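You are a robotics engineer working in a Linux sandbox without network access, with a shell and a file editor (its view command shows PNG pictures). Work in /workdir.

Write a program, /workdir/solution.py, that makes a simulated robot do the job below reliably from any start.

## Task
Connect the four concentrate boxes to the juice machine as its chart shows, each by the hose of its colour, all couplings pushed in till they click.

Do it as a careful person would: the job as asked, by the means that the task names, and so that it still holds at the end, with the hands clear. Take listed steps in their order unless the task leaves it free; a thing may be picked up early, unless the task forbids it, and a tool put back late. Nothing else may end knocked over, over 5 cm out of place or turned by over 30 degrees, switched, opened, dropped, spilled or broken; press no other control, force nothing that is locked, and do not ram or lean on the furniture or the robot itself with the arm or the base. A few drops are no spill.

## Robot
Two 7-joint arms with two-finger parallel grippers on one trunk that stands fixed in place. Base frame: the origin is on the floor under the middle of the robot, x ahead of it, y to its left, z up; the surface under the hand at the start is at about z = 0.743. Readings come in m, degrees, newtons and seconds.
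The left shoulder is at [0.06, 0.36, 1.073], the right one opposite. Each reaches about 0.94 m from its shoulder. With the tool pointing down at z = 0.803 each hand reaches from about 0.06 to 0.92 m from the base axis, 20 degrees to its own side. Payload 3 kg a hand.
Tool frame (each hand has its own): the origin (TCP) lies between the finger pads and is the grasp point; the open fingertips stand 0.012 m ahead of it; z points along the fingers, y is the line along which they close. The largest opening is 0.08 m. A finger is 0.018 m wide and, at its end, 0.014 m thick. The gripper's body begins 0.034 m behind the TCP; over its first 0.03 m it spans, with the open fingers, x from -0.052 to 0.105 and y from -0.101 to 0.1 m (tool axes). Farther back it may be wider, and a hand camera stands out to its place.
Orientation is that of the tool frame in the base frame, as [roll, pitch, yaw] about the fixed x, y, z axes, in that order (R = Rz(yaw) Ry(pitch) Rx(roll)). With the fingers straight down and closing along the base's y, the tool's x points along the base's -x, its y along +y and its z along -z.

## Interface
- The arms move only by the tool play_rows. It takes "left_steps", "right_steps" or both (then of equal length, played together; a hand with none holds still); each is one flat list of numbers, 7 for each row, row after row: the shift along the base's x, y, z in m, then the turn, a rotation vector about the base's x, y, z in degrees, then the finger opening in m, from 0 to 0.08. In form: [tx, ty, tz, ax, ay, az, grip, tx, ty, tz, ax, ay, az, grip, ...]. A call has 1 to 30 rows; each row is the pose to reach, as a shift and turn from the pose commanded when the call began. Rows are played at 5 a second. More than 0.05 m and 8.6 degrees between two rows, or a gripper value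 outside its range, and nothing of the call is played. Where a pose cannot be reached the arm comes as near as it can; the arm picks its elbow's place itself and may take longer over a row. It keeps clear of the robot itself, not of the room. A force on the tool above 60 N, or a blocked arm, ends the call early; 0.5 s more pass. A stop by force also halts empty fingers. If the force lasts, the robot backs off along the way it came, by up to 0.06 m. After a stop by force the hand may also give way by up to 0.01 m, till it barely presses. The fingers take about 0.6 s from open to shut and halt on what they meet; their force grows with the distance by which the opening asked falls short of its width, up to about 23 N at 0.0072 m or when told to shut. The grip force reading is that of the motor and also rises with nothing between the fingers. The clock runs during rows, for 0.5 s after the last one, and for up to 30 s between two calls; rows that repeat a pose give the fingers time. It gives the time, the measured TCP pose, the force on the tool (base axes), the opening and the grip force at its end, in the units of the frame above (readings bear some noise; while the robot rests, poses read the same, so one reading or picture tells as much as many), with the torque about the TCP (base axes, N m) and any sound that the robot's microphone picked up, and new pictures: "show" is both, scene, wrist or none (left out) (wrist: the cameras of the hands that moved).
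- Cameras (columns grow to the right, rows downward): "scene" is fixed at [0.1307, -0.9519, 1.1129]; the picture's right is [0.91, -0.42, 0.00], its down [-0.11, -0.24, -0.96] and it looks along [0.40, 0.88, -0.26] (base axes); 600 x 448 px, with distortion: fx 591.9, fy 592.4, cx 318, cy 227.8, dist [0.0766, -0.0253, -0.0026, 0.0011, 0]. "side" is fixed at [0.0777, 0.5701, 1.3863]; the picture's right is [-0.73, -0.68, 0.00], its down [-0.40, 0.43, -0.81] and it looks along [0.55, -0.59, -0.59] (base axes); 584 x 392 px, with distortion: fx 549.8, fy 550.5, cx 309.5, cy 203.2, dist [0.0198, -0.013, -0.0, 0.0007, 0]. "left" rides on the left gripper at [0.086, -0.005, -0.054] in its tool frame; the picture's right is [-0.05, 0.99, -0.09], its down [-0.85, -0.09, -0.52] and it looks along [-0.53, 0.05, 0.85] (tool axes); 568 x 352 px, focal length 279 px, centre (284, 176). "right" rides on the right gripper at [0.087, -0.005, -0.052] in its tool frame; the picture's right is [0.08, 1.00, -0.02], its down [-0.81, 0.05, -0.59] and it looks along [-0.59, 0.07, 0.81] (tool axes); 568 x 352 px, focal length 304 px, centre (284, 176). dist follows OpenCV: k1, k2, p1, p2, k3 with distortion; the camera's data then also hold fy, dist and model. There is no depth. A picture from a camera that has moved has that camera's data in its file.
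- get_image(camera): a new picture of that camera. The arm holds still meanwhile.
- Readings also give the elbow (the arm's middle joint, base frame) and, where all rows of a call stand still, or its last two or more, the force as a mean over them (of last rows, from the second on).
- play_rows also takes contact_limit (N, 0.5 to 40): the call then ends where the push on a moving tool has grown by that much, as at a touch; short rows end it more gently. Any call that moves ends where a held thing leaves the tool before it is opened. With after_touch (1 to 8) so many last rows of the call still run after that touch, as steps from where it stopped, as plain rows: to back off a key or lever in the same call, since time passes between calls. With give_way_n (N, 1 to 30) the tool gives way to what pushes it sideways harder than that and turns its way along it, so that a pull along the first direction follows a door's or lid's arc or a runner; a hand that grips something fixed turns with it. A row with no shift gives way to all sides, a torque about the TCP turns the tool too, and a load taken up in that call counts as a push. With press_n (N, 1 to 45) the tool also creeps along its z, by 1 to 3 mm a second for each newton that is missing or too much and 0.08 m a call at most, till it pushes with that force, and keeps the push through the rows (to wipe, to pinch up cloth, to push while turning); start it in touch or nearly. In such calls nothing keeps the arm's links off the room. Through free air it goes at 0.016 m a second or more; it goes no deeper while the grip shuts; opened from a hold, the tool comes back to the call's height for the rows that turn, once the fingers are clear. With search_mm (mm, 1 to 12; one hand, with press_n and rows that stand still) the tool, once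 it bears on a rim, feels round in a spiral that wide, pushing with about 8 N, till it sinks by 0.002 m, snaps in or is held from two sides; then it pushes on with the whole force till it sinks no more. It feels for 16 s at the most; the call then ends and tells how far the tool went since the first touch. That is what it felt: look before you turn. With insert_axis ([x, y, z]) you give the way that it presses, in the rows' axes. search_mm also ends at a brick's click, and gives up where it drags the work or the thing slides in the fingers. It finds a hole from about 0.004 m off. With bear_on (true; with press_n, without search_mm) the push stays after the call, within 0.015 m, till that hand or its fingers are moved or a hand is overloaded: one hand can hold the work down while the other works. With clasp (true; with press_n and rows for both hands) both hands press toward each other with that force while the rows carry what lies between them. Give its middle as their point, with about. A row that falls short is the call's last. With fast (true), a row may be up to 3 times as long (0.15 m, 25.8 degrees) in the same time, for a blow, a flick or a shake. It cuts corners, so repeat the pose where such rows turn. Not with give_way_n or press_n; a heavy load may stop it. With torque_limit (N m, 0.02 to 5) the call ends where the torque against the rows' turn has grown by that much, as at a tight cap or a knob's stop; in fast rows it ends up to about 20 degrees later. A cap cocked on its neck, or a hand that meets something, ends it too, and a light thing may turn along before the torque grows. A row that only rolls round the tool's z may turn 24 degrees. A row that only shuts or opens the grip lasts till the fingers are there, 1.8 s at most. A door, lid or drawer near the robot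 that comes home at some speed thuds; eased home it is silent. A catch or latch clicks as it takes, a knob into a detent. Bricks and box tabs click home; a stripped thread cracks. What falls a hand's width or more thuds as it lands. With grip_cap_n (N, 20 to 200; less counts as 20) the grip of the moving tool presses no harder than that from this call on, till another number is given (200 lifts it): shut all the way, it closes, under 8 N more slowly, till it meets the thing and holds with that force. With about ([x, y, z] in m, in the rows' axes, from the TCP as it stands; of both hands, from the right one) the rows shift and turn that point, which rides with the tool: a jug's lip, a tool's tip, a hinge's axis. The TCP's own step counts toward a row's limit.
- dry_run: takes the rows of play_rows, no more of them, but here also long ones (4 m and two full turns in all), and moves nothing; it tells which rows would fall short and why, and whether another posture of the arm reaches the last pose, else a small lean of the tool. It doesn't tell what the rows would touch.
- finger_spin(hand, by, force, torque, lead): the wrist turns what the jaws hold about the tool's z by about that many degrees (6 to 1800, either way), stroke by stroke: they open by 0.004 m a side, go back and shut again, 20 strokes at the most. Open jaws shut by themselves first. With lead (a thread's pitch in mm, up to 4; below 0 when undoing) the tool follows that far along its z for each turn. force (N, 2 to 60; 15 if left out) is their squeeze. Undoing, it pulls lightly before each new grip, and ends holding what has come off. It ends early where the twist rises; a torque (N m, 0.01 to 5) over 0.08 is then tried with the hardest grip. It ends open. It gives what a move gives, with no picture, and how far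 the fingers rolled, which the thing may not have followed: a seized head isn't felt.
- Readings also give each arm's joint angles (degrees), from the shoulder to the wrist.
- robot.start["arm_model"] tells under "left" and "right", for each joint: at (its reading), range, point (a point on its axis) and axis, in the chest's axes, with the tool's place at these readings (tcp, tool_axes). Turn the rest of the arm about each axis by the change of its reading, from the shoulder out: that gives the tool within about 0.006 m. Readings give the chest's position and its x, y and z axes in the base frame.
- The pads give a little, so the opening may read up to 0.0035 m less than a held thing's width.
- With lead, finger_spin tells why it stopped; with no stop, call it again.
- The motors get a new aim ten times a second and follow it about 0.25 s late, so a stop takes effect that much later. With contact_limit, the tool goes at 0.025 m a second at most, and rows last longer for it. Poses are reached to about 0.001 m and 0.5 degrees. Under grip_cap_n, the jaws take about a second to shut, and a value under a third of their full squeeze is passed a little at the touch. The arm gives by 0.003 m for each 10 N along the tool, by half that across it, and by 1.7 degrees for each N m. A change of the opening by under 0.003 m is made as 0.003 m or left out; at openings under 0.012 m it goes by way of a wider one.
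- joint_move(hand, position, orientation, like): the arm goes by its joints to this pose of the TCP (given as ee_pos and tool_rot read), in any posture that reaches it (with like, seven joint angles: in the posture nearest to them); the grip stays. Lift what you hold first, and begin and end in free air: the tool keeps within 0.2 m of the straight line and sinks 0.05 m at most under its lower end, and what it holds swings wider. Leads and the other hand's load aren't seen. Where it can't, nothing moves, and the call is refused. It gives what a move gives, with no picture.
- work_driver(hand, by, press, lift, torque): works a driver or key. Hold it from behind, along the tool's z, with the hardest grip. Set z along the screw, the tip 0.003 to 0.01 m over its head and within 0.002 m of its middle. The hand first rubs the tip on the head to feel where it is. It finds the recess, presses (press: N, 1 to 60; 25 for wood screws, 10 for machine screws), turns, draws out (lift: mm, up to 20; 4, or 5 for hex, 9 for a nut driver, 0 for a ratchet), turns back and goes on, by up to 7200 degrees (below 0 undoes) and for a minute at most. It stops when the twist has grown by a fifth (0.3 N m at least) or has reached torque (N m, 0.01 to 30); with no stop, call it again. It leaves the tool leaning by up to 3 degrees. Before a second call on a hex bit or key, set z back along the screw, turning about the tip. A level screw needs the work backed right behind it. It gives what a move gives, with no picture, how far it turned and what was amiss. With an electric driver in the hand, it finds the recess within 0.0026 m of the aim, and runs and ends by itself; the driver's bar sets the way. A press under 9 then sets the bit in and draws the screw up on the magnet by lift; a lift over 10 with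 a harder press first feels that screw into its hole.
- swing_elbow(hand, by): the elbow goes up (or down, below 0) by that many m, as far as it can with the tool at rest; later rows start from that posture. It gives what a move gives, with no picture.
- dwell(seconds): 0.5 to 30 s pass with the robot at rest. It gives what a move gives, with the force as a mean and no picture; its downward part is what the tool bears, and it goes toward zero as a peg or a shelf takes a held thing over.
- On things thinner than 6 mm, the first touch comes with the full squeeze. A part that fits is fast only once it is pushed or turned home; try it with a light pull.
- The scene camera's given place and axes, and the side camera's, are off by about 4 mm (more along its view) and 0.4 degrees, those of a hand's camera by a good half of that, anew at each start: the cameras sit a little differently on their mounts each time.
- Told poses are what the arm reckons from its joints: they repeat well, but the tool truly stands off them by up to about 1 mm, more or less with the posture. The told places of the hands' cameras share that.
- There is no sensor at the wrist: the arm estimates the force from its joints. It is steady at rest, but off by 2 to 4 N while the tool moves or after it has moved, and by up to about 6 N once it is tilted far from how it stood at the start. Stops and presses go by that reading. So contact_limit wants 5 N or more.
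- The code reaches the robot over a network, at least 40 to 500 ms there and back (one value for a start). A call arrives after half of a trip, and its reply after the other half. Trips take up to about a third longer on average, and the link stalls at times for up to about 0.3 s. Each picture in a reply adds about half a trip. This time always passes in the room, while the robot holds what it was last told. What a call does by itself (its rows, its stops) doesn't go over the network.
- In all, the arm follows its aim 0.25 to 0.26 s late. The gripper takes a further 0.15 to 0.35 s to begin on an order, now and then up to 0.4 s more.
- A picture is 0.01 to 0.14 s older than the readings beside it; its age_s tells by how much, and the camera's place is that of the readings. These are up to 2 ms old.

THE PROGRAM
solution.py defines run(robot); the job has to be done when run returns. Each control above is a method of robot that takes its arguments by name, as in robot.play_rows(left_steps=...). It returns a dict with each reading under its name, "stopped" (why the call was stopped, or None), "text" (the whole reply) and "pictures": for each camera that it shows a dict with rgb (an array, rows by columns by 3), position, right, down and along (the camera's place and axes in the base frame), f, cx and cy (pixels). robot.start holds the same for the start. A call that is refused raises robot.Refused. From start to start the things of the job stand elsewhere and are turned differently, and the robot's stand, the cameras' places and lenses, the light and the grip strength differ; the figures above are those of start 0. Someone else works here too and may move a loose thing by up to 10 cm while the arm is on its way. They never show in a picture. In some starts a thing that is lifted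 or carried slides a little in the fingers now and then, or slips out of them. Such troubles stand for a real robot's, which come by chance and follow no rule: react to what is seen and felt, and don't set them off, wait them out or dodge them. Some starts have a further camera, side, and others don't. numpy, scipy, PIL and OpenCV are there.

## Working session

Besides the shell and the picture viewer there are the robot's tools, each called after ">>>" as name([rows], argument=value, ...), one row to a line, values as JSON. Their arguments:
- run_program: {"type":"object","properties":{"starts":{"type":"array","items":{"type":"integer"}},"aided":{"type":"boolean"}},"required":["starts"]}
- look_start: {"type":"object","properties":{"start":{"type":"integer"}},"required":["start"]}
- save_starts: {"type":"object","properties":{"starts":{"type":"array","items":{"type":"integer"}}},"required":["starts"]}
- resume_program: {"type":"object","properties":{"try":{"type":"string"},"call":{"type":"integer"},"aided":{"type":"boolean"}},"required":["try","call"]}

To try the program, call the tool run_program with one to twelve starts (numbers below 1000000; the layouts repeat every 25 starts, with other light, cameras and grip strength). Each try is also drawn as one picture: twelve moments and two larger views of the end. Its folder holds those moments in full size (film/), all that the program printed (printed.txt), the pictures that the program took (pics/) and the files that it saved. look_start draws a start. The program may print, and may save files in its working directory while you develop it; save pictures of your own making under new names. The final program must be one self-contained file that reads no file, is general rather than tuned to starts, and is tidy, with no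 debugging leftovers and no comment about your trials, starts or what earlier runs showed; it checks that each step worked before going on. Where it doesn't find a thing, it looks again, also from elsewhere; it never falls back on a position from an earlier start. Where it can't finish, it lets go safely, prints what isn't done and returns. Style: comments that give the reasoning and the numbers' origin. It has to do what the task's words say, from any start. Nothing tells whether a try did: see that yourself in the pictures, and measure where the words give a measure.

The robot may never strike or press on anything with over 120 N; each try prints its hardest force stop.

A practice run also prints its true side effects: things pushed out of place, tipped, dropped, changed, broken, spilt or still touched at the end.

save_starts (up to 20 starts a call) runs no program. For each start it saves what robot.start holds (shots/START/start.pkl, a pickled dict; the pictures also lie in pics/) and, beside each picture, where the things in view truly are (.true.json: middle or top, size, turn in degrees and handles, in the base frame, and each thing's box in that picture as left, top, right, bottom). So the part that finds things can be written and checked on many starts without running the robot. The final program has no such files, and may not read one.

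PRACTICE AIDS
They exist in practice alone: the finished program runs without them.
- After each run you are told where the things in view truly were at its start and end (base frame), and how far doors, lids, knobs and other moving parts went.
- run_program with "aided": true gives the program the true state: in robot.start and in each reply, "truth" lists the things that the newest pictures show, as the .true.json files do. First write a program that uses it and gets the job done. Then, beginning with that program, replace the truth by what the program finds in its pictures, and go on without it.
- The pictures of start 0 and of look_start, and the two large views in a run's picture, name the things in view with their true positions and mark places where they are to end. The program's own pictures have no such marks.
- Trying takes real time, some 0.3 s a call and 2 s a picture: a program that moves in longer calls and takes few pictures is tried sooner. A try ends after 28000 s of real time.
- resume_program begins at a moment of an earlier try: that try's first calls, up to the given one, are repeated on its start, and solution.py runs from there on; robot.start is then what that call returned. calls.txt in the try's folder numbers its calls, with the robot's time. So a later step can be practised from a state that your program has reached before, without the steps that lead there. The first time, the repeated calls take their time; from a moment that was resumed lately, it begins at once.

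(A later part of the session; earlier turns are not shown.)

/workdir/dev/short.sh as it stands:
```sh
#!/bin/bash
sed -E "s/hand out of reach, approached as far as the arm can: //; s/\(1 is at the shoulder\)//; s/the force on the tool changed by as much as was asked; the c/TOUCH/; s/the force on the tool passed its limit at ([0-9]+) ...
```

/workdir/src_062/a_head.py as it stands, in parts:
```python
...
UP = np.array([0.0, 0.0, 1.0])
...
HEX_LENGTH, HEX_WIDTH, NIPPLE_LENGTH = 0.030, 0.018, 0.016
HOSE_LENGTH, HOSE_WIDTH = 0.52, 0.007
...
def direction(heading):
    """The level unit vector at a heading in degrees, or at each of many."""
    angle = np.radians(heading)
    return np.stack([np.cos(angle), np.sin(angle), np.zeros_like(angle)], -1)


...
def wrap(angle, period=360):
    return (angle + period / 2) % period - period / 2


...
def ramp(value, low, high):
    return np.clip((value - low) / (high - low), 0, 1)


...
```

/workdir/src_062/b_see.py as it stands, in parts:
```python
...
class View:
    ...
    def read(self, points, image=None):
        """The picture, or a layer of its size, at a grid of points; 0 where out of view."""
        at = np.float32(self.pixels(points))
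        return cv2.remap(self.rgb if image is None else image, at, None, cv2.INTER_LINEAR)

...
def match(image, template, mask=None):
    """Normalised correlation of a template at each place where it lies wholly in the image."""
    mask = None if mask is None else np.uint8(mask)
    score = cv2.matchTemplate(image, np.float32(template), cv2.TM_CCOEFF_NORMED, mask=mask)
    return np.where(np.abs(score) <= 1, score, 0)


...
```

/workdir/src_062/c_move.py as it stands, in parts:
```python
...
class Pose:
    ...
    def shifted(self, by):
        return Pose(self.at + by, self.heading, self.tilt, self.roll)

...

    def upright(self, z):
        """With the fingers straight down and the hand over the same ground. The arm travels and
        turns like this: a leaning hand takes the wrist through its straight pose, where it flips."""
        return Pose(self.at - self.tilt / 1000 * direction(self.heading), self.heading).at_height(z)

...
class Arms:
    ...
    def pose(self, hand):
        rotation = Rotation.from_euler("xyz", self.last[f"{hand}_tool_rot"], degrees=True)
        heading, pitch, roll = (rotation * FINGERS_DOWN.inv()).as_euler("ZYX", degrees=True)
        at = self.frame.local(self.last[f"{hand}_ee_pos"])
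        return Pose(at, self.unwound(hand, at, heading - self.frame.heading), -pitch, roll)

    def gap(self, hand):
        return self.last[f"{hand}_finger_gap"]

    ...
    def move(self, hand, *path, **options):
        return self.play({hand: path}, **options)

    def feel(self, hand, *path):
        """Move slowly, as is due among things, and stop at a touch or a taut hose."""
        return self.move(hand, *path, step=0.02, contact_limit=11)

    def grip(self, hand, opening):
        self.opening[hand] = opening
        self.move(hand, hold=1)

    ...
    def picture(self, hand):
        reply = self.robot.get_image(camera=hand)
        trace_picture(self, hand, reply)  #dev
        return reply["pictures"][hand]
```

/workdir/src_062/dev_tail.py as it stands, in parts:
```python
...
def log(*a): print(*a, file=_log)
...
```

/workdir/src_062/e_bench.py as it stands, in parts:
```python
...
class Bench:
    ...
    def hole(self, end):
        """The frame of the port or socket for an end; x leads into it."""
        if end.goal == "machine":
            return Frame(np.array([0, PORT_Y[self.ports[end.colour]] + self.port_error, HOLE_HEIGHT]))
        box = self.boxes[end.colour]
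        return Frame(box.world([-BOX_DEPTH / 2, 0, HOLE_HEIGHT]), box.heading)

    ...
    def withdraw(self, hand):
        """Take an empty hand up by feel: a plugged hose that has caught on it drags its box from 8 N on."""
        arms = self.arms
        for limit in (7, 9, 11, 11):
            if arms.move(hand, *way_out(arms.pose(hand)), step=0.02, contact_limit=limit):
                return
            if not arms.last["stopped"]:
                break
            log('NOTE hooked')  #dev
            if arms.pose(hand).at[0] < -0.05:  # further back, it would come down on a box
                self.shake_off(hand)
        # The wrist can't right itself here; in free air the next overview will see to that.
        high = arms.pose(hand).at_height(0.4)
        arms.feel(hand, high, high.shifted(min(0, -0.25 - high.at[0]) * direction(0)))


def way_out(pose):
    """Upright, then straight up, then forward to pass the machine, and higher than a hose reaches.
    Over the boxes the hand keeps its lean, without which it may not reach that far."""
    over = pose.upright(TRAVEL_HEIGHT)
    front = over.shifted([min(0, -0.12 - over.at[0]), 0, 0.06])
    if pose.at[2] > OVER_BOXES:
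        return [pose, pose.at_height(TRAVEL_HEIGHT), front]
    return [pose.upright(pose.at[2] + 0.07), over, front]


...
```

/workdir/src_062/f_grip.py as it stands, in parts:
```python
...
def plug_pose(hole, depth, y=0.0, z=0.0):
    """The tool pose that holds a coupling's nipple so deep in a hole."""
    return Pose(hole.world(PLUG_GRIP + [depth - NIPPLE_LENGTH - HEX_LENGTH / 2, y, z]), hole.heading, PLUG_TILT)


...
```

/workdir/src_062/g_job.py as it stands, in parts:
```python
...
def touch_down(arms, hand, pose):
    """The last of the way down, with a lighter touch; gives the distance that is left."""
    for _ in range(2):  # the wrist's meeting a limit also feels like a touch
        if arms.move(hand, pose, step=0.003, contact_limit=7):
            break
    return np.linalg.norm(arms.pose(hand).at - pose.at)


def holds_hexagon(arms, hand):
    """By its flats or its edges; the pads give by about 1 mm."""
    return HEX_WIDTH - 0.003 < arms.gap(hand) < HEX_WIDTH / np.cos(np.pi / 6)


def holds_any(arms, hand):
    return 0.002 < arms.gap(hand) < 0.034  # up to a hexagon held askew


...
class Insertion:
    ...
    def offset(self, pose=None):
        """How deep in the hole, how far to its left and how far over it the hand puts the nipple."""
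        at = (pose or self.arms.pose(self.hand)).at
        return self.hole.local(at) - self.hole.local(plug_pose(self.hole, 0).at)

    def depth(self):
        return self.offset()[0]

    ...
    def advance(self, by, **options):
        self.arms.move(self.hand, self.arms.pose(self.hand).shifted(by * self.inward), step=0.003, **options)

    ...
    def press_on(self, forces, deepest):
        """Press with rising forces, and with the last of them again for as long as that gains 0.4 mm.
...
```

```bash
cd /workdir && cat src/f_grip.py
```

```text
# ------------------------------------------------------------------------------ planning grips

# The pads have to cover half of the hexagon, or it pivots between them. Leaning as far as the table
# lets the camera, the gripper's lug then stays 4 mm short of a box when the coupling is home.
PLUG_TILT, PLUG_GRIP = 30, np.array([-0.012, 0, 0.0065])
PLUG_HEIGHT = HEX_WIDTH / 2 + PLUG_GRIP[2]
# So much higher, the fingertips ride on a hose beside the hexagon and still reach below its edges.
OVER_HOSE = 0.005
OPENING = HEX_WIDTH + 0.016  # enough for the cameras' error; any wider takes neighbours along


@dataclass
class Grip:
    hand: str
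    pose: Pose
    opening: float  # 0 for a rake with the shut fingertips
    set_down: Pose = None  # only for a grip that moves an end to where it can be taken for plugging
    lift: float = 0.0
    part: int = None  # of the hose that is lifted, counted in 4 cm from the hexagon; -1 is the nipple


def plug_pose(hole, depth, y=0.0, z=0.0):
    """The tool pose that holds a coupling's nipple so deep in a hole."""
    return Pose(hole.world(PLUG_GRIP + [depth - NIPPLE_LENGTH - HEX_LENGTH / 2, y, z]), hole.heading, PLUG_TILT)


def tightness(bench, hand, at, heading, tilt):
    """From 0 to 1 as poses come within 3 cm of an obstacle or of the arm's limits; inf beyond."""
    margin = np.minimum(hand_room(at, heading, tilt, bench.obstacles()) - 0.006,
                        bench.arms.access(hand, at, heading, tilt) + bench.daring())
    return np.where(margin > 0, ramp(margin, 0.03, 0), np.inf)


def clutter(bench, colour, at, heading, half_length, half_width):
    """How many cm of hose of other colours lie in a rectangle round each place."""
    patch = grid(steps(-half_length, half_length, 0.003), steps(-half_width, half_width, 0.003), 0).reshape(-1, 3)
    points = at[:, None] * [1, 1, 0] + turned(patch, heading[:, None]) + HOSE_WIDTH * UP
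    paint = ramp(paint_at(bench.views, set(COLOURS) - {colour}, points), 0.15, 0.6)
    return 100 * paint.sum(1) * 0.003 ** 2 / HOSE_WIDTH


def meets_coupling(bench, end, at, heading, tilt, opening):
    """Whether the fingers would land on another coupling, or the camera of a leaning hand, which
    rides 0.1 m behind them and 1 cm up."""
    parts = ((-HEX_LENGTH / 2, HEX_LENGTH / 2, HEX_WIDTH / 2), (0, HEX_LENGTH / 2 + NIPPLE_LENGTH, 0.004))
    others = [rectangle(coupling.origin, coupling.heading, *part)
              for other, coupling in bench.loose.items() if other != end for part in parts] + [CABINET]
    fingers = gap(rectangle(at, heading, -0.01, 0.014, opening / 2 + 0.014), others)
    camera = gap(rectangle(at, heading, -0.115, -0.085, 0.018), others)
    return (fingers < 0) | (camera < 0) & (tilt == PLUG_TILT)


def plug_trouble(bench, end, hand, place, heading, spare, bare=0.031):
    """How awkward it is to plug couplings that lie so, with some room to spare and no other hose
    as far to either side as bare; above 1 it won't do."""
    arms, hole, side = bench.arms, bench.hole(end), bench.side(end)
    at = place + turned(PLUG_GRIP, heading) + PLUG_GRIP[2] * UP
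    # Turning the coupling the other way round to its hole would put a loop into the hose.
    no_loop = np.abs(side * arms.unwound(hand, at, heading) - 90) < 180
    reached = arms.reserve(hand, hole.world([-0.02, 0, 0]), hole.heading, PLUG_TILT) > -bench.daring()
    trouble = (0.5 + 50 * spare) * tightness(bench, hand, at, heading, PLUG_TILT) + 2 * (overhang(at) > 0)
    trouble += clutter(bench, end.colour, place, heading, 0.024 + spare, bare + spare)
    trouble += meets_coupling(bench, end, at, heading, PLUG_TILT, OPENING)
    return np.where(no_loop & reached, trouble, np.inf)


def plug_grip(bench, end):
    """The grip that takes an end straight to its hole, or None. It may be a little askew, since the
    closing fingers turn the coupling into line, or pass over a hose that lies beside it. One that
    was tried in vain isn't tried again."""
    def is_new(pose):
        return all(np.linalg.norm(old.pose.at - pose.at) > 0.008 or abs(wrap(old.pose.heading - pose.heading)) > 14
                   for old in bench.tried[end])

    hole = bench.hole(end)
    coupling = bench.loose.get(end, hole)
    midway = (coupling.origin + hole.origin) / 2
    hands = sorted(HANDS, key=lambda hand: np.linalg.norm(bench.arms.shoulder(hand) - midway))
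    if end not in bench.loose:
        pose = plug_pose(hole, 0.006)
        return Grip(hands[0], pose, OPENING) if end in bench.half_in and is_new(pose) else None
    for raised, skew, hand in itertools.product((0, OVER_HOSE), (0, -10, 10, -20, 20), hands):
        pose = Pose(coupling.world(PLUG_GRIP + raised * UP), coupling.heading + skew, PLUG_TILT)
        place = Frame(pose.at, pose.heading).world([-PLUG_GRIP])
        trouble = plug_trouble(bench, end, hand, place, np.array([pose.heading]), abs(skew) / 5000,
                               0.003 if raised else 0.031)
        if is_new(pose) and trouble < 1:
            return Grip(hand, pose, OPENING + abs(skew) / 2500)
    return None


def fingertip_drop(tilt):
    """How far the fingertips reach below the TCP."""
    return 0.012 * np.cos(np.radians(tilt)) + 0.009 * np.sin(np.radians(tilt))


def holds(bench, end, hose):
    """Ways to take hold of an end, as (cost, index of the hose's point, skew, grip): by the hexagon,
    the nipple or the hose, also askew and with the fingers less far apart."""
    index = np.array([0, 0, *range(4, min(len(hose) - 2, 35), 2)])
    seen = np.where(index, paint_at(bench.views, [end.colour], hose[None, index])[0] > 0.1, end in bench.loose)
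    seen &= overhang(hose[index]) < 0.01
    along = heading_of(hose[np.maximum(index - 1, 0)] - hose[index + 1])
    places, part = hose[index] * [1, 1, 0], index // 4
    places[1], part[1] = places[0] + (HEX_LENGTH / 2 + 0.011) * direction(along[0]), -1
    lift = 0.08 + np.minimum(index, 16) / 400  # a hose that drags low sweeps the others along
    styles = ((0, OPENING), (0, 0.025), (-20, 0.042), (20, 0.042), (-40, 0.052), (40, 0.052))
    for hand, tilt, flip, (skew, opening) in itertools.product(HANDS, (5, PLUG_TILT), (0, 180), styles):
        heading, at = along + flip + skew, places + (fingertip_drop(tilt) + 0.0005) * UP
        beside = clutter(bench, end.colour, at, heading, 0.015, opening / 2 + 0.014)
        cost = tightness(bench, hand, at, heading, tilt) + (skew / 36) ** 2 + tilt / 100 + index / 8
        cost += np.minimum(beside, 3) * np.where(part, 1.5, 0.4) + 0.4 * (opening < OPENING)
        cost += 5 * meets_coupling(bench, end, at, heading, tilt, opening) + (part < 0) * (1.5 + abs(skew))
        # Another hose between the fingers would come along, unless they shut on the thicker hexagon.
        cost += 4 * ramp(clutter(bench, end.colour, at, heading, 0.009, opening / 2), 0.3, 1.2) * (part != 0)
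        # That is also tall enough to be gripped over the top of a hose that lies beside it.
        at[0, 2] += HOSE_WIDTH * (beside[0] > 0.3)
        for i in np.flatnonzero(seen & np.isfinite(cost)):
            yield cost[i], index[i], skew, Grip(hand, Pose(at[i], heading[i], tilt), opening, None, lift[i], part[i])


def foresee(hose, index, shift, twist):
    """For shifts of a held point of a hose: how the hose turns there, how far it is drawn along, and
    where its end comes to lie and head. The hose swings about a point 0.3 m further on. A short end
    rides along with the hand and keeps 70 % of a further twist; a long one droops and follows as a
    trailer does, on a tractrix."""
    held, anchor, tail = hose[index], hose[min(index + 30, len(hose) - 1)], hose[0] - hose[index]
    turn = wrap(heading_of(held + shift - anchor) - heading_of(held - anchor))
    drawn = np.linalg.norm(held + shift - anchor, axis=1) - np.linalg.norm(held - anchor)
    aside = np.radians(wrap(heading_of(tail) - heading_of(-shift)))
    fading = np.exp(-100 * np.linalg.norm(shift, axis=1) / max(index, 1))
    trailing = np.degrees(2 * np.arctan(np.tan(aside / 2) * fading) - aside)
    end_turn = turn + 0.7 * twist + ramp(index, 10, 22) * (trailing - turn)
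    return turn + twist, drawn, held + shift + turned(tail, end_turn), heading_of(hose[0] - hose[1]) + end_turn


def resting_place(bench, end, hose, index, skew, grip):
    """The best pose in which to let go of a hold, and its cost."""
    twists = [0] if index else steps(-60, 60, 30)
    moves = grid(steps(-0.21, 0.21, 0.015), steps(-0.22, 0.22, 0.02), twists).reshape(-1, 3)
    shift, twist = moves * [1, 1, 0], moves[:, 2]
    turn, drawn, place, facing = foresee(hose, index, shift, twist)
    at, heading = grip.pose.at + shift, grip.pose.heading - skew + turn
    cost = np.linalg.norm(shift, axis=1) / 0.2 + (twist / 40) ** 2 + tightness(bench, grip.hand, at, heading, grip.pose.tilt)
    # Nothing may fall: a long end is hard to foresee, and the other end may have to be drawn up.
    tied = end.other in bench.plugged
    cost += overhang(place, (0.045 if tied else 0.07) + index / 600) / 0.012 + index * np.maximum(-shift[:, 0], 0)
    if not tied and end.other not in bench.loose and overhang(hose[-1]):
        cost += np.maximum(HOSE_LENGTH - len(hose) / 100 - drawn, 0) / 0.02
    # A hose is too stiff to be shoved, now or later on the way back to its hole: it would spring
    # back, make a loop or push its other end over the edge.
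    side = bench.side(end)
    beyond = side * place[:, 1] - max(side * hose[0, 1], side * bench.hole(end).origin[1] + 0.1)
    cost += np.maximum(drawn / 0.1, -drawn / 0.025) + np.maximum(beyond, 0) / 0.08
    for old in bench.tried[end]:  # an end that is back where it was is held there by other hoses
        if old.set_down and np.linalg.norm(old.pose.at - grip.pose.at) < 0.08:
            cost += ramp(np.linalg.norm(old.set_down.at - old.pose.at - shift, axis=1), 0.09, 0.03)
    start = bench.arms.unwound(grip.hand, grip.pose.at, grip.pose.heading)
    possible = np.abs(bench.arms.unwound(grip.hand, at, heading) - start) < 150
    possible &= (np.linalg.norm(place - hose[0], axis=1) > 0.025) & (overhang(at, 0.03) == 0)
    if tied:
        possible &= np.linalg.norm(at - bench.hole(end.other).origin, axis=1) < HOSE_LENGTH - index / 100
    possible &= cost < cost[possible].min(initial=np.inf) + 7
    if not possible.any():
        return np.inf, None
    trouble = [plug_trouble(bench, end, hand, place[possible], facing[possible], 0.015) for hand in HANDS]
    cost = cost[possible] + 2 * np.minimum(np.min(trouble, 0), 8)
    return cost.min(), Pose(at[possible][cost.argmin()], heading[possible][cost.argmin()], grip.pose.tilt)


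def rakes(bench, end, hose):
    """Ways to draw an end forward with the shut fingertips, as (cost, grip). Edge on, the hand gets
    behind a hose that lies too near the boxes for it to close across it."""
    distances = steps(0, 0.16, 0.01)
    places = hose[0] - np.outer(distances, direction(0))
    distance = distances[np.argmax(gap(rectangle(places, 0, 0, 0, 0), bench.obstacles()) > 0.13)]
    index = np.arange(min(len(hose) - 1, 16) if distance > 0.02 else 0)
    along, behind = heading_of(hose[index] - hose[index + 1]), np.where(index < 4, 0.024, 0.015)[:, None]
    for hand, heading, tilt in itertools.product(HANDS, (0, -15, 15, -30, 30), (12, 25)) if len(index) else ():
        at = hose[index] * [1, 1, 0] + behind * direction(heading) + (fingertip_drop(tilt) + 0.0012) * UP
        headings = np.full(len(index), heading)
        cost = 2.8 + tightness(bench, hand, at, headings, tilt) + index / 5 + tilt / 50 + abs(heading) / 60
        cost += np.minimum(clutter(bench, end.colour, at, headings, 0.012, 0.018), 3)
        cost += 5 * meets_coupling(bench, end, at, headings, tilt, 0) + (wrap(along - heading - 90, 180) / 30) ** 2
        for i in np.flatnonzero(np.isfinite(cost) & (np.abs(wrap(along, 180)) > 35)):
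            pose = Pose(at[i], heading, tilt)
            yield cost[i], Grip(hand, pose, 0, pose.shifted(-(distance + 0.01) * direction(0)))


def freeing_grip(bench, end):
    """A grip that moves an end to where it can be taken for plugging, or None. Holds like those
    tried before count as worse."""
    def doubted(options):
        def doubt(grip):
            return sum(2 * (np.linalg.norm(old.pose.at - grip.pose.at) < 0.025) + 0.7 * (old.part == grip.part)
                       for old in bench.tried[end])

        return sorted(((cost + doubt(grip), *rest, grip) for cost, *rest, grip in options), key=lambda option: option[0])

    hose, kinds = bench.hose(end), set()
    (least, best), *_ = doubted(rakes(bench, end, hose)) or [(np.inf, None)]
    if best: log('  rake %.2f' % least, best)  #dev
    for cost, index, skew, grip in doubted(holds(bench, end, hose)):
        forward = direction(grip.pose.heading) @ (hose[index] - hose[index + 1]) > 0
        kind = (grip.part, grip.hand, forward)
        if kind not in kinds and cost + 0.5 < least:  # hardly any move costs less than that
            kinds.add(kind)
            more, grip.set_down = resting_place(bench, end, hose, index, skew, grip)
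            if cost + more < least:
                log('  hold %.2f + %.2f at %d skew %d of %d' % (cost, more, index, skew, len(hose)))  #dev
                best, least = grip, cost + more
    return best
```

```bash
cd /workdir && cat src/g_job.py
```

```text
# ------------------------------------------------------------------------------------- the job

FIRMEST_PUSH = 42  # N, the most that a push fit takes


def feel_table(bench):
    """Take the table's height by a light touch: grips need it to a millimetre, the cameras give three."""
    arms = bench.arms
    spots = grid(steps(-0.24, -0.12, 0.02), steps(-0.45, 0.45, 0.03), fingertip_drop(0)).reshape(-1, 3)
    headings = np.zeros(len(spots))
    cost = (tightness(bench, "left", spots, headings, 0) + np.abs(spots[:, 1] - 0.2)
            + clutter(bench, None, spots, headings, 0.03, 0.03))
    for spot in spots[np.argsort(cost)[:9:3]]:
        arms.opening["left"] = 0
        pose = Pose(spot, 0)
        touched = (bench.descend("left", pose.shifted(0.012 * UP))
                   and not arms.move("left", pose.shifted(-0.012 * UP), step=0.0015, contact_limit=6))
        error = arms.pose("left").at[2] - spot[2]
        bench.withdraw("left")
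        log('table', touched, error, arms.frame.origin[2] + error)  #dev
        if touched and abs(error) < 0.006:  # any more, and it was a hose
            arms.frame = Frame(arms.frame.origin + error * UP, arms.frame.heading)
            NOTE['machine'] = (arms.frame.origin, arms.frame.heading)  #dev
            return


def touch_down(arms, hand, pose):
    """The last of the way down, with a lighter touch; gives the distance that is left."""
    for _ in range(2):  # the wrist's meeting a limit also feels like a touch
        if arms.move(hand, pose, step=0.003, contact_limit=7):
            break
    return np.linalg.norm(arms.pose(hand).at - pose.at)


def holds_hexagon(arms, hand):
    """By its flats or its edges; the pads give by about 1 mm."""
    return HEX_WIDTH - 0.003 < arms.gap(hand) < HEX_WIDTH / np.cos(np.pi / 6)


def holds_any(arms, hand):
    return 0.002 < arms.gap(hand) < 0.034  # up to a hexagon held askew


def take(bench, grip):
    """Grip as planned. False if the fingers didn't get there or hold the wrong thing."""
    arms, hand = bench.arms, grip.hand
    arms.opening[hand] = grip.opening
    if not bench.descend(hand, grip.pose.shifted(0.025 * UP)):
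        return False
    if touch_down(arms, hand, grip.pose) > (0.009 if grip.lift else 0.004):
        return False
    arms.grip(hand, 0)
    return not grip.opening or (holds_any if grip.set_down else holds_hexagon)(arms, hand)


def set_down(arms, hand, poses, lift):
    """Put what is held down at the first of some poses that it gets to, or else where it is."""
    for pose in poses:
        height = pose.at[2] + lift
        if holds_any(arms, hand) and arms.feel(hand, arms.pose(hand).upright(height), pose.upright(height)):
            break
    else:
        pose = arms.pose(hand).at_height(pose.at[2] + HOSE_WIDTH)
    if holds_any(arms, hand) and arms.feel(hand, pose.shifted(0.025 * UP)):
        touch_down(arms, hand, pose.shifted(0.002 * UP))


def carry(arms, hand, hole, aim):
    """Bring a held coupling before a hole, over the plugged ones; the hand turns only where its
    corners, 0.14 m out, miss the machine and the boxes. False if it is held up or lost on the way."""
    held = arms.pose(hand)
    lifted, before = held.upright(0.1), plug_pose(hole, -0.03).upright(0.1)
    back = max(0, lifted.at[0] + 0.15) * ramp(abs(wrap(lifted.heading)), 15, 45)
    clear = lifted.shifted([-back, np.clip(before.at[1] - lifted.at[1], -back, back), 0])
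    if not arms.feel(hand, held.shifted(0.025 * UP), lifted, clear, before, plug_pose(hole, -0.016, 0, 0.015)):
        return False
    arms.settle_wrist(hand)
    return holds_hexagon(arms, hand) and arms.feel(hand, plug_pose(hole, -0.015, *aim))


def swing(aside):
    """By how many degrees a box turns about its back when its coupling goes so far to the left."""
    return -np.degrees(aside / (BOX_DEPTH + HEX_LENGTH))


class Insertion:
    """One try at getting a coupling that has just been gripped into its hole."""

    def __init__(self, bench, end, hand):
        self.arms, self.hand, self.hole = bench.arms, hand, bench.hole(end)
        self.inward, self.clicks = direction(self.hole.heading), self.arms.heard["snap"]
        box = bench.boxes[end.colour]
        self.may_slide = end.goal == "box"
        self.slack = max(hind_corner(box.origin, box.heading)[1], 0) * self.may_slide
        # By this much the hand holds the coupling higher than usual.
        self.raised = max(self.arms.pose(hand).at[2] - PLUG_HEIGHT, 0) * (end not in bench.half_in)
        self.aim = np.add(next(bench.aims[end]), (0, self.raised))
        self.entry = None  # the offset at which the hole was found

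    def has_clicked(self):
        return self.arms.heard["snap"] > self.clicks

    def is_pending(self):
        return not self.has_clicked() and holds_any(self.arms, self.hand)

    def offset(self, pose=None):
        """How deep in the hole, how far to its left and how far over it the hand puts the nipple."""
        at = (pose or self.arms.pose(self.hand)).at
        return self.hole.local(at) - self.hole.local(plug_pose(self.hole, 0).at)

    def depth(self):
        return self.offset()[0]

    def loaded(self, force):
        """The pose to ask for so that the hand pushes inward with a force, and hardly at all aside."""
        felt = self.arms.force(self.hand)
        along = felt @ self.inward
        return self.arms.pose(self.hand).shifted(
            GIVE * (force + along) * self.inward + SIDE_GIVE * (felt - along * self.inward))

    def advance(self, by, **options):
        self.arms.move(self.hand, self.arms.pose(self.hand).shifted(by * self.inward), step=0.003, **options)

    def press(self, force, sway):
        """Press on for a moment, swaying the coupling about its nipple by some degrees so that it
        doesn't bind. The force is set by the arm's give, so the hand can't run on when the coupling
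        yields; it ends at 12 N, which the last 3 mm of the way take off. False after a force stop."""
        path, line = [], self.entry[1]
        for phase in np.linspace(0, 2 * np.pi, 14 if sway else 8)[1:]:
            push = 12 + (force - 12) * min(1, 1.5 * np.sin(phase / 2))
            x, y, z = self.offset(self.loaded(push))
            # Giving way any further would tilt the coupling or let its box swing about a rear corner.
            pose = plug_pose(self.hole, x, np.clip(y, line - 0.002, line + 0.002),
                             np.clip(z, self.raised / 2 - 0.003, self.raised + 0.001))
            pose.heading += swing(y) + sway * np.sin(2 * phase)
            pose.tilt += push / 40 + sway * np.sin(phase)  # the wrist gives by a degree or two
            path.append(pose)
        nipple = 0.033 * self.inward - (PLUG_GRIP[2] + self.raised) * UP
        through = self.arms.move(self.hand, *path, about=list(nipple @ self.arms.frame.axes))
        log('  depth', self.offset(), self.has_clicked(), 'slack %.4f' % self.raised)  #dev
        return through

    def press_on(self, forces, deepest):
        """Press with rising forces, and with the last of them again for as long as that gains 0.4 mm.
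        A force stop means that the gripper has met the box."""
        for force in forces + forces[-1:] * 2:
            before = self.depth()
            if not (self.is_pending() and before < self.slack + deepest and self.press(force, 2.5)):
                return
            if force == forces[-1] and self.depth() < before + 0.0004:
                return

    def find_hole(self):
        """Feel for the hole. True if the nipple seems to be in it."""
        arms, hand, slack = self.arms, self.hand, self.slack
        arms.move(hand, plug_pose(self.hole, slack + 0.02, *self.aim), step=0.003, contact_limit=7)
        touch, self.entry, sank = self.depth(), self.offset(), False
        # Sinking by 4 mm settles it at the machine; a box may only have slid against the rail.
        surely_in = slack + 0.011 if self.may_slide else min(max(touch, 0) + 0.004, 0.011)
        for force, sway in ((25, 0), (29, 2.5)):
            if self.is_pending() and self.depth() < surely_in:
                arms.move(hand, hold=11, press_n=18, search_mm=6, insert_axis=list(self.inward @ arms.frame.axes))
                log('  depth', self.offset(), self.has_clicked(), 'slack %.4f' % slack)  #dev
                self.entry, sank = self.offset(), sank or "sank" in str(arms.last["stopped"])
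            if self.is_pending() and self.depth() < slack + 2 * NIPPLE_LENGTH:
                self.press(force, sway)
        # The face may be 7 mm from where it was seen, so any less depth proves nothing.
        return sank or self.depth() > min(touch + 0.005, 0.009)

    def loosen(self):
        self.arms.move(self.hand, self.loaded(0))
        self.arms.grip(self.hand, HEX_WIDTH + 0.008)

    def push_from_behind(self):
        """Take the ferrule and push on the hexagon's shoulder, where the fingers can't slip and the
        gripper is well off the box. Then take the hexagon again."""
        arms, hand = self.arms, self.hand
        arms.picture(hand); log('NOTE regrip')  #dev
        self.loosen()
        self.raised = 0.0
        arms.feel(hand, plug_pose(self.hole, self.entry[0] - 0.026, self.offset()[1]))
        arms.grip(hand, HEX_WIDTH - 0.006)
        self.advance(0.025, contact_limit=7)
        arms.grip(hand, 0)
        arms.picture(hand)  #dev
        self.press_on([33, 38, FIRMEST_PUSH, FIRMEST_PUSH + 5], NIPPLE_LENGTH)
        if holds_any(arms, hand):
            self.loosen()
            self.advance(0.013, contact_limit=7)
            arms.grip(hand, 0)

    def push_in(self):
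        """True once the coupling has clicked; otherwise it is drawn out again."""
        if self.find_hole():
            self.press_on([33, 36, 39], 1.5 * NIPPLE_LENGTH)
            if self.is_pending():
                self.push_from_behind()
        if not self.has_clicked():
            self.arms.picture(self.hand)  #dev
            self.arms.move(self.hand, self.loaded(0))
            self.advance(-0.015 - self.depth())
        return self.has_clicked()

    def stays_in(self):
        """Try the coupling with a light pull."""
        pops = self.arms.heard["pop"]
        self.arms.move(self.hand, self.loaded(-5))
        return self.arms.heard["pop"] == pops


def put_aside(bench, end, grip):
    """Put down an end that didn't go in, along the table and a little outward: that draws its hose
    straight, where the way back could shove it over the edge."""
    y, side = bench.arms.pose(grip.hand).at[1], bench.side(end)
    span = abs(y - bench.hole(end.other).origin[1]) * (end.other in bench.plugged)
    at = np.array([-0.17, y + side * np.clip(0.4 - span, 0, 0.08), PLUG_HEIGHT])
    poses = [Pose(at, 85 * side, PLUG_TILT), Pose(at, 60 * side, PLUG_TILT), grip.pose.at_height(PLUG_HEIGHT)]
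    set_down(bench.arms, grip.hand, poses, 0.085)


def plug(bench, end, grip):
    """Plug a held end in and let go, or else put it down: a search in vain leaves it askew in the fingers."""
    arms, hand, hole = bench.arms, grip.hand, bench.hole(end)
    insertion = Insertion(bench, end, hand)
    if insertion.raised > .002: log('NOTE raised%d' % (1000 * insertion.raised))  #dev
    bench.clicked.discard(end)
    if not ((end in bench.half_in or carry(arms, hand, hole, insertion.aim)) and insertion.push_in()):
        log('plug', end, 'NONE')  #dev
        put_aside(bench, end, grip)
        return False
    log('plug', end, 'CLICK')  #dev
    x, y, _ = insertion.offset()
    if end.goal == "box":
        bench.place_box(end.colour, Frame(hole.world([min(x - NIPPLE_LENGTH, insertion.slack), y, 0]), hole.heading))
    else:
        bench.port_error += 0.7 * y  # the nipple's play makes a single reading a little unsure
    if insertion.stays_in():
        bench.clicked.add(end)
    else: log('NOTE popped')  #dev
    arms.grip(hand, OPENING)
    # Where the fingers have slid forward, the gripper touches the face: it backs off before it rises.
    arms.feel(hand, arms.pose(hand).shifted(0.03 * UP - 0.04 * direction(hole.heading)))
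    return end in bench.clicked


def best_grip(bench, end):
    return plug_grip(bench, end) or freeing_grip(bench, end)


def next_move(bench):
    """The end to work on next and the grip for it. A hose that is begun gets finished. Otherwise the
    hindmost comes first, to which plugged hoses would bar the way; once a hand has room behind all,
    one that could fall off the table does. The box's end leads and draws the hose after it, where
    the other end would shove it."""
    def rank(end):
        begun = end.other in bench.plugged
        places = np.array([bench.hose(either)[0] for either in {end, end.other} - bench.plugged])
        setbacks = bench.toil[end] // 9 + (not begun) * (end.goal == "machine")
        setbacks += End(end.colour, "box") not in bench.plugged and not is_ready(bench, end.colour)
        behind = places[:, 0].max()
        return (setbacks, end not in bench.half_in, not begun,
                -max(behind, -0.11), -overhang(places, 0.035).max(), -behind, bench.toil[end])

    def is_open(end):
        return (end not in bench.plugged and bench.toil[end] < 36 and bench.has_room(end, 0.004)
                and {end, end.other} & {*bench.loose, *bench.hidden, *bench.half_in, *bench.plugged})

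    for end in sorted(filter(is_open, ENDS), key=rank):
        grip = best_grip(bench, end)
        if grip:
            return end, grip
    return None, None


def work_on(bench, end, grip, boxes_fresh):
    """Take one end a step further, planned anew after a closer look. False if that went wrong."""
    if not bench.look_closer(grip.hand, end, grip.pose):
        bench.tried[end].append(grip)
        return False
    grip = best_grip(bench, end) or grip
    if end.goal == "box" and end in bench.loose and not grip.set_down:
        if not (bench.look_at_socket(grip.hand, end) or boxes_fresh):
            return False
    log('GRIP', grip)  #dev
    worked = take(bench, grip)
    if not worked:
        log('take failed')  #dev
        bench.tried[end] += [grip] * 3
    elif grip.set_down:
        bench.tried[end].append(grip)
        if grip.lift:
            set_down(bench.arms, grip.hand, [grip.set_down, grip.pose], grip.lift)
        else:
            bench.arms.feel(grip.hand, grip.set_down)
    else:
        worked = plug(bench, end, grip)
    bench.arms.grip(grip.hand, grip.opening)
    if end not in bench.clicked:
        bench.shake_off(grip.hand)
    bench.withdraw(grip.hand)
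    return worked


def connect_all(bench):
    pushes, shifts = [], itertools.cycle(VIEW_SHIFTS)
    shift, boxes_in_doubt, idle = next(shifts), True, 0
    for turn in range(60):
        if boxes_in_doubt:
            back_boxes(bench, pushes)
        bench.locate_couplings(shift)
        done = len(bench.plugged) == len(ENDS)
        # A hose may have dragged its box off; the coupling is then missed where it was.
        if (done or bench.plugged != bench.clicked) and not boxes_in_doubt:
            boxes_in_doubt = True
            continue
        if done:
            return
        if turn == 0:
            feel_table(bench)
        end, grip = next_move(bench)
        log('NEXT', end, grip)  #dev
        if end:
            worked = work_on(bench, end, grip, boxes_fresh=boxes_in_doubt)
            bench.toil[end] += 1 if worked else 3
            boxes_in_doubt, idle = not worked, 0
        elif idle < 2 * len(VIEW_SHIFTS):
            shift, boxes_in_doubt, idle = next(shifts), True, idle + 1
        else:
            raise Unfinished("no further coupling can be found and reached")
    raise Unfinished("too many tries came to nothing")


def run(robot):
    bench = Bench(Arms(robot))
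    try:
        bench.locate_machine()
        connect_all(bench)
    except Unfinished as reason:
        print(f"Stopped: {reason}.")
    for end in ENDS:
        if end not in bench.plugged:
            print(f"Not done: the {end.colour} hose isn't connected to the {end.goal}.")
```

```bash
cd /workdir && grep -h -o "NOTE raised[0-9]*" runs/05[2-9]*/log.txt runs/06*/log.txt | sort | uniq -c; cat dev/sum.sh; cat dev/seg.sh; cat src/dev_tail.py; grep -n "NOTE raised\|^plug" runs/062_start2001/log.txt | head -40
```

```text
      1 NOTE raised11
     35 NOTE raised4
     54 NOTE raised5
      7 NOTE raised6
      1 NOTE raised7
#!/bin/bash
# one line per step of each try
for d in runs/$1*; do echo "== $d $(grep -oE 'real [0-9:]+' $d/log.txt | sed -n '1p;$p' | tr '\n' ' ') untwist $(grep -c untwist $d/log.txt) reach $(grep -c 'out of reach' $d/log.txt)"
python - $d <<'PY'
import sys,re
out=[];c=''
for l in open(sys.argv[1]+'/log.txt'):
    m=re.match(r'  c(\d+)',l)
    if m: c=m[1]
    if l.startswith('plan'): out.append('P'+l[5:6].strip())
    elif l.startswith('NEXT'): w=l.split(); out.append('| c%s %s'%(c,'none' if w[1]=='None' else w[1][0]+w[1].split('/')[1][0]))
    elif l.startswith('GRIP'): out.append(l.split()[1][0].upper()+('rake' if 'rake' in l else 'free' if '->' in l else ''))
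    elif l.startswith('take failed'): out.append('TAKE!')
    elif l.startswith('  depth'): out.append('+' if 'True' in l else '-')
    elif l.startswith('plug') and 'NONE' in l: out.append('NONE!')
    elif l.startswith('closer') and '[]' in l: out.append('GONE!')
    elif l.startswith('NOTE'): out.append(l[5:].strip())
    elif 'out of reach' in l: out.append('reach%s!'%c)
    elif 'passed its limit' in l: out.append('OVER%s!'%c)
    elif re.search('left the|slip|thud',l): out.append('slip%s!'%c)
print(' '.join(out))
PY
done
#!/bin/bash
# log lines of a try from one call to another
awk -v a=$2 -v b=$3 '{ if (match($1,/^c[0-9]+$/)) c=substr($1,2)+0; if (c>=a && c<=b) print }' runs/$1/log.txt | sed -E 's/ real [0-9:]+ picture//; s/ t[0-9]+\.[0-9] / /; s/([ [-])0\./\1./g' | dev/short.sh ${4:-200}


import sys, pickle, time
_out = sys.stdout
_log = open('log.txt', 'w', buffering=1)
_n = [0, 0]
np.set_printoptions(precision=4, suppress=True, linewidth=200)
def log(*a): print(*a, file=_log)
def trace_call(arms, paths, options, final=True):
    l = arms.last; _n[1] += 1
    extra = [x[:150] for x in l['text'].split('\n') if not x.startswith(('left', 'right', 'chest', 'clock', 'pictures', 'truth', 'stop')) or 'reach' in x[:40] or 'clear' in x[:80]]
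    options = {k: round(v) for k, v in options.items() if k not in ('insert_axis', 'about')}
    for h in paths:
        p = arms.pose(h)
        if .012 < l[h + '_finger_gap'] < .022 and l.get('truth'):
            T = [Pose(p.at, 0, 30).rotation.apply(p.rotation.inv().apply(arms.frame.local(t['centre']) - p.at)) for t in l['truth'] if 'coupling' in t['name']]
            T = [t for t in T if np.linalg.norm(t) < .04]
            if T: extra = extra + ['IN %.0f %.0f' % (T[0][0] * 1000, T[0][2] * 1000)]
        miss = np.linalg.norm(paths[h][-1].at - p.at) if len(paths[h]) and final else 0
        log(f"  c{_n[1]} t{l['clock']} {h[0]}", p.at, '%.0f %.0f %.0f' % (p.heading, p.tilt, p.roll), 'F', l[h + '_force'], 'g', l[h + '_finger_gap'], 'J', ' '.join('%d' % l[h + '_joint angles'][k] for k in (2, 4, 5, 6)),
            'MISS %.3f' % miss if miss > .004 and not l['stopped'] else '', {k: v for k, v in options.items() if k != 'insert_axis'} or '', (l['stopped'] or '').split('): ')[-1][:60], extra or '')
def trace_picture(arms, hand, reply):
    _n[0] += 1; _n[1] += 1
    log(f'  c{_n[1]} real {time.strftime("%H:%M:%S")} picture p{_n[0]:03d}_{hand}')
    pickle.dump({'pic': reply['pictures'][hand], 'truth': reply.get('truth'), 'state': {k: v for k, v in arms.last.items() if k not in ('pictures', 'truth')}, 'note': dict(NOTE)}, open(f'p{_n[0]:03d}_{hand}.pkl', 'wb'))
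NOTE = {}

Pose.__repr__ = lambda p: '(%.3f %.3f %.4f h%d t%d)' % (*p.at, wrap(p.heading), p.tilt)
End.__repr__ = lambda e: e.colour + '/' + e.goal
Grip.__repr__ = lambda g: f'{g.hand} {g.pose}' + ' rake' * (not g.opening) + (f' -> {g.set_down}' if g.set_down else '')
def resumed(robot, origin, heading):
    if 'arm_model' not in robot.start:
        robot.start['arm_model'] = pickle.load(open('/workdir/shots/0/start.pkl','rb'))['arm_model']
    b = Bench(Arms(robot)); b.arms.frame = Frame(np.array(origin), heading)
    for h in HANDS: b.arms.opening[h] = round(b.arms.gap(h), 3)
    return b
153:plug orange/box CLICK
207:NOTE raised11
234:plug orange/machine NONE
269:NOTE raised5
282:plug orange/machine CLICK
322:plug purple/box CLICK
357:plug purple/machine CLICK
401:plug green/box CLICK
466:plug green/machine CLICK
510:plug yellow/box CLICK
543:plug yellow/machine CLICK
```

```bash
cd /workdir && sed -n 198,234p runs/062_start2001/log.txt | sed -E 's/ real [0-9:]+ picture//; s/ t[0-9]+\.[0-9] / /; s/([ [-])0\./\1./g' | dev/short.sh 170
```

```text
 c120 r [-.2873 -.4625 .4644] 0 -0 0 F [.1,.0,.1] g .0794 J -37 -23 86 -1 
 c121 p025_left
closer orange/machine ['0.90 -.162 -.140 -96']
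GRIP left (-.161 -.128 .0205 h-96 t30)
 c122 l [-.1579 -.099 .2496] -96 0 0 F [.6,1.6,-.6] g .0339 J 3 -2 68 -51 
 c122 r [-.2857 -.4622 .4643] -0 -0 0 F [-.1,.7,.1] g .0794 J -37 -23 86 -1 
 c123 l [-.16 -.1281 .0458] -96 30 -0 F [1.9,.8,-2.7] g .0339 J 22 14 27 -73 {cl11} 
 c124 l [-.1604 -.1275 .0202] -96 30 -0 F [1.9,.0,-2.1] g .0339 J 22 14 26 -74 {cl7} 
 c125 l [-.1606 -.1283 .027 ] -96 30 -0 F [1.8,-2.0,2.9] g .0171 J 23 14 26 -74 OVER60 
NOTE raised11
 c126 l [-.1032 .0296 .0994] 0 -0 0 F [-1.3,.8,-3.4] g .0171 J -15 15 49 24 {cl11} 
 c127 l [-.0599 .0293 .0713] 0 30 0 F [.4,.3,.1] g .0171 J -27 8 12 36 {cl11} 
 c128 l [-.0579 .0293 .0685] 0 30 0 F [.7,.4,-1.7] g .0171 J -27 8 11 36 {cl11} 
 c129 l [-.0455 .0291 .0671] 0 30 0 F [-.1,-.1,-1.4] g .0171 J -27 8 13 35 {cl7} TOUCH 
 c130 l [-.0164 .0333 .072 ] -0 21 1 F [-1.1,.2,-1.3] g .0168 J -20 9 28 29 {pr18,se6} SANK; the comm ['went: [.0293,.003,.0039]']
 depth [.0266 .0043 .0155] False slack .0000
 c131 l [-.0176 .0323 .0685] -1 30 0 F [-11.5,2.0,6.9] g .0168 J -25 8 15 33 MISS .005 
 depth [.0254 .0033 .012 ] False slack .0115
 c132 l [-.0175 .0316 .0671] -1 30 -0 F [-10.9,-.1,4.4] g .0168 J -24 8 15 33 
 depth [.0255 .0026 .0106] False slack .0115
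 c133 p026_left
NOTE regrip
 c134 l [-.018 .0344 .0635] -1 30 -0 F [.5,.9,-.4] g .0168 J -24 8 14 32 MISS .006 
 c135 l [-.0181 .0344 .0635] -1 30 -1 F [.7,.8,-.4] g .0259 J -24 8 14 32 
 c136 l [-.0422 .0337 .057 ] 0 30 0 F [1.4,-.2,-1.9] g .0259 J -27 8 12 36 {cl11} 
 c137 l [-.0424 .0334 .0566] -0 30 1 F [.8,.0,-1.1] g .0112 J -26 8 12 36 
 c138 l [-.0181 .0343 .0561] -0 30 1 F [-.1,.8,-1.5] g .0112 J -25 8 15 35 {cl7} 
 c139 l [-.0178 .0335 .0566] -0 30 0 F [.1,.1,-1.6] g .0056 J -25 8 15 34 
 c140 p027_left
 c141 l [-.0178 .0335 .0565] -0 30 0 F [.2,.3,-1.6] g .0056 J -25 8 15 34 
 c142 l [-.0178 .0335 .0565] -0 30 0 F [.5,.3,-1.7] g .0255 J -25 8 15 34 
 c143 l [-.0174 .0334 .0569] -0 30 0 F [-1.1,.2,-1.2] g .0255 J -25 8 15 34 {cl7} TOUCH 
 c144 l [-.0173 .0346 .0568] 0 30 0 F [.1,.1,-1.8] g .0056 J -25 8 15 35 
 c145 p028_left
 c146 l [-.0173 .0344 .0559] 0 30 0 F [-.2,.6,-1.7] g .0056 J -25 8 15 35 
 c147 l [-.058 .0339 .0568] 0 30 0 F [1.0,1.4,-2.9] g .0056 J -27 8 11 36 
plug orange/machine NONE
```

```bash
cd /workdir && cat > /tmp/e.py <<'EOF'
import sys; sys.path.insert(0,'dev'); from ed import *
# A
sub('src/f_grip.py',
"""    cost += np.maximum(drawn / 0.1, -drawn / 0.025) + np.maximum(beyond, 0) / 0.08
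""",
"""    cost += np.maximum(drawn / 0.1, -drawn / 0.025) + np.maximum(beyond, 0) / 0.08
    # Nor is an end to be doubled back past its plugged fellow, or laid beside the row of boxes.
    cost += tied * np.maximum(side * (bench.hole(end.other).origin[1] - place[:, 1]), 0) / 0.04
    cost += np.maximum(np.maximum(place[:, 0], at[:, 0]) + 0.08, 0) / 0.02
""")
# B, D, E, F
sub('src/g_job.py',
"""    back = max(0, lifted.at[0] + 0.15) * ramp(abs(wrap(lifted.heading)), 15, 45)
    clear = lifted.shifted([-back, np.clip(before.at[1] - lifted.at[1], -back, back), 0])
    if not arms.feel(hand, held.shifted(0.025 * UP), lifted, clear, before, plug_pose(hole, -0.016, 0, 0.015)):
""",
"""    out = lifted.in_front_of(-0.09)
    back = max(0, out.at[0] + 0.15) * ramp(abs(wrap(out.heading)), 15, 45)
    clear = out.shifted([-back, np.clip(before.at[1] - out.at[1], -back, back), 0])
    if not arms.feel(hand, held.shifted(0.025 * UP), lifted, out, clear, before, plug_pose(hole, -0.016, 0, 0.015)):
""",
"""    if touch_down(arms, hand, grip.pose) > (0.009 if grip.lift else 0.004):
        return False
    arms.grip(hand, 0)
    return not grip.opening or (holds_any if grip.set_down else holds_hexagon)(arms, hand)
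""",
"""    if touch_down(arms, hand, grip.pose) > (0.009 if grip.lift else 0.004):
        return False
    arms.grip(hand, 0)
    if grip.set_down:
        return not grip.opening or holds_any(arms, hand)
    # A hose that wedges under the closing fingers lifts them, and the hexagon would fold in that grip.
    return holds_hexagon(arms, hand) and arms.pose(hand).at[2] < grip.pose.at[2] + 0.004
""",
"""        A force stop means that the gripper has met the box.\"\"\"
""",
"""        A force stop means that the gripper has met the box, a rising hand that the box has begun to tilt.\"\"\"
""",
"""            if force == forces[-1] and self.depth() < before + 0.0004:
""",
"""            if self.offset()[2] > self.raised + 0.003 or force == forces[-1] and self.depth() < before + 0.0004:
""",
"""        arms.move(hand, plug_pose(self.hole, slack + 0.02, *self.aim), step=0.003, contact_limit=7)
""",
"""        for _ in range(2):  # a touch well short of the face is the drag of the hose
            if not self.entry or self.depth() < -0.008:
                arms.move(hand, plug_pose(self.hole, slack + 0.02, *self.aim), step=0.003, contact_limit=7)
""".replace("            if not self.entry or self.depth() < -0.008:\n    ", "").replace("contact_limit=7)\n", "contact_limit=7)\n            if self.depth() > -0.008:\n                break\n"),
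"""        # The face may be 7 mm from where it was seen, so any less depth proves nothing.
        return sank or self.depth() > min(touch + 0.005, 0.009)
""",
"""        # The face may be 7 mm from where it was seen, so any less depth proves nothing. A hand that
        # the search took further than the nipple is long has folded the coupling between its fingers.
        return self.entry[0] < slack + NIPPLE_LENGTH + 0.007 and (sank or self.depth() > min(touch + 0.005, 0.009))
""",
"""    def advance(self, by, **options):
        self.arms.move(""",
"""    def advance(self, by, **options):
        return self.arms.move(""",
"""        self.advance(0.025, contact_limit=7)
        arms.grip(hand, 0)
        arms.picture(hand)  #dev
        self.press_on(""",
"""        at_shoulder = not self.advance(0.025, contact_limit=7)
        arms.grip(hand, 0)
        arms.picture(hand)  #dev
        if not (at_shoulder and HOSE_WIDTH < arms.gap(hand) < HEX_WIDTH - 0.006):  # a push would kink the hose
            return
        self.press_on(""")
sub('src/c_move.py',
"""    def upright(self, z):
""",
"""    def in_front_of(self, x):
        return self.shifted(min(0, x - self.at[0]) * direction(0))

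    def upright(self, z):
""")
sub('src/e_bench.py',
"high.shifted(min(0, -0.25 - high.at[0]) * direction(0))", "high.in_front_of(-0.25)",
"front = over.shifted([min(0, -0.12 - over.at[0]), 0, 0.06])", "front = over.in_front_of(-0.12).shifted(0.06 * UP)")
EOF
python /tmp/e.py && sed -n '/def find_hole/,/def loosen/p' src/g_job.py
# distribution of z offset after presses and of entry depth in successful insertions
python - <<'EOF'
import glob,re,numpy as np
rows=[]
for f in sorted(glob.glob('runs/052*/log.txt')+glob.glob('runs/060*/log.txt')+glob.glob('runs/062*/log.txt')):
    L=open(f).read().split('\n'); cur=[]
    for i,l in enumerate(L):
        if l.startswith('GRIP'): cur=[]
        if l.startswith('  depth'):
            m=re.match(r'  depth \[(.*)\] (\w+) slack (.*)',l); o=list(map(float,m[1].split())); kind='S' if 'search' in L[i-1] else 'P'
            cur.append((kind,o,float(m[3]),m[2]))
        if l.startswith('plug'):
            S=[c for c in cur if c[0]=='S' and c[3]=='False']; P=[c for c in cur if c[0]=='P' and c[3]=='False']
            e=max([c[1][0]-c[2] for c in S],default=0); z=max([c[1][2]-c[2] for c in P],default=-1)
            if e>.018 or z>.002: print(f[5:-8],l,'entry %.4f z %.4f'%(e,z),len(cur))
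EOF
```

```text
    def find_hole(self):
        """Feel for the hole. True if the nipple seems to be in it."""
        arms, hand, slack = self.arms, self.hand, self.slack
        for _ in range(2):  # a touch well short of the face is the drag of the hose
            arms.move(hand, plug_pose(self.hole, slack + 0.02, *self.aim), step=0.003, contact_limit=7)
            if self.depth() > -0.008:
                break
        touch, self.entry, sank = self.depth(), self.offset(), False
        # Sinking by 4 mm settles it at the machine; a box may only have slid against the rail.
        surely_in = slack + 0.011 if self.may_slide else min(max(touch, 0) + 0.004, 0.011)
        for force, sway in ((25, 0), (29, 2.5)):
            if self.is_pending() and self.depth() < surely_in:
                arms.move(hand, hold=11, press_n=18, search_mm=6, insert_axis=list(self.inward @ arms.frame.axes))
                log('  depth', self.offset(), self.has_clicked(), 'slack %.4f' % slack)  #dev
                self.entry, sank = self.offset(), sank or "sank" in str(arms.last["stopped"])
            if self.is_pending() and self.depth() < slack + 2 * NIPPLE_LENGTH:
                self.press(force, sway)
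        # The face may be 7 mm from where it was seen, so any less depth proves nothing. A hand that
        # the search took further than the nipple is long has folded the coupling between its fingers.
        return self.entry[0] < slack + NIPPLE_LENGTH + 0.007 and (sank or self.depth() > min(touch + 0.005, 0.009))

    def loosen(self):
052_start713 plug green/box CLICK entry 0.0188 z -0.0017 3
052_start803 plug yellow/machine CLICK entry 0.0113 z 0.0024 7
052_start810 plug yellow/machine NONE entry -0.0016 z 0.0021 12
052_start824 plug purple/box CLICK entry 0.0181 z -0.0020 5
060_start713 plug green/box CLICK entry 0.0205 z -0.0022 3
060_start803 plug orange/box CLICK entry 0.0062 z 0.0023 4
060_start810 plug purple/machine NONE entry 0.0011 z 0.0022 8
060_start824 plug green/box CLICK entry 0.0199 z -0.0015 3
060_start824 plug purple/box CLICK entry 0.0187 z -1.0000 2
062_start2001 plug orange/machine NONE entry 0.0266 z 0.0005 3
062_start2006 plug green/box CLICK entry 0.0114 z 0.0052 11
062_start2006 plug green/machine NONE entry 0.0055 z 0.0043 4
062_start2007 plug purple/machine CLICK entry 0.0073 z 0.0073 7
062_start2008 plug purple/box CLICK entry 0.0272 z -0.0007 3
062_start2010 plug green/box NONE entry 0.0168 z 0.0119 10
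```

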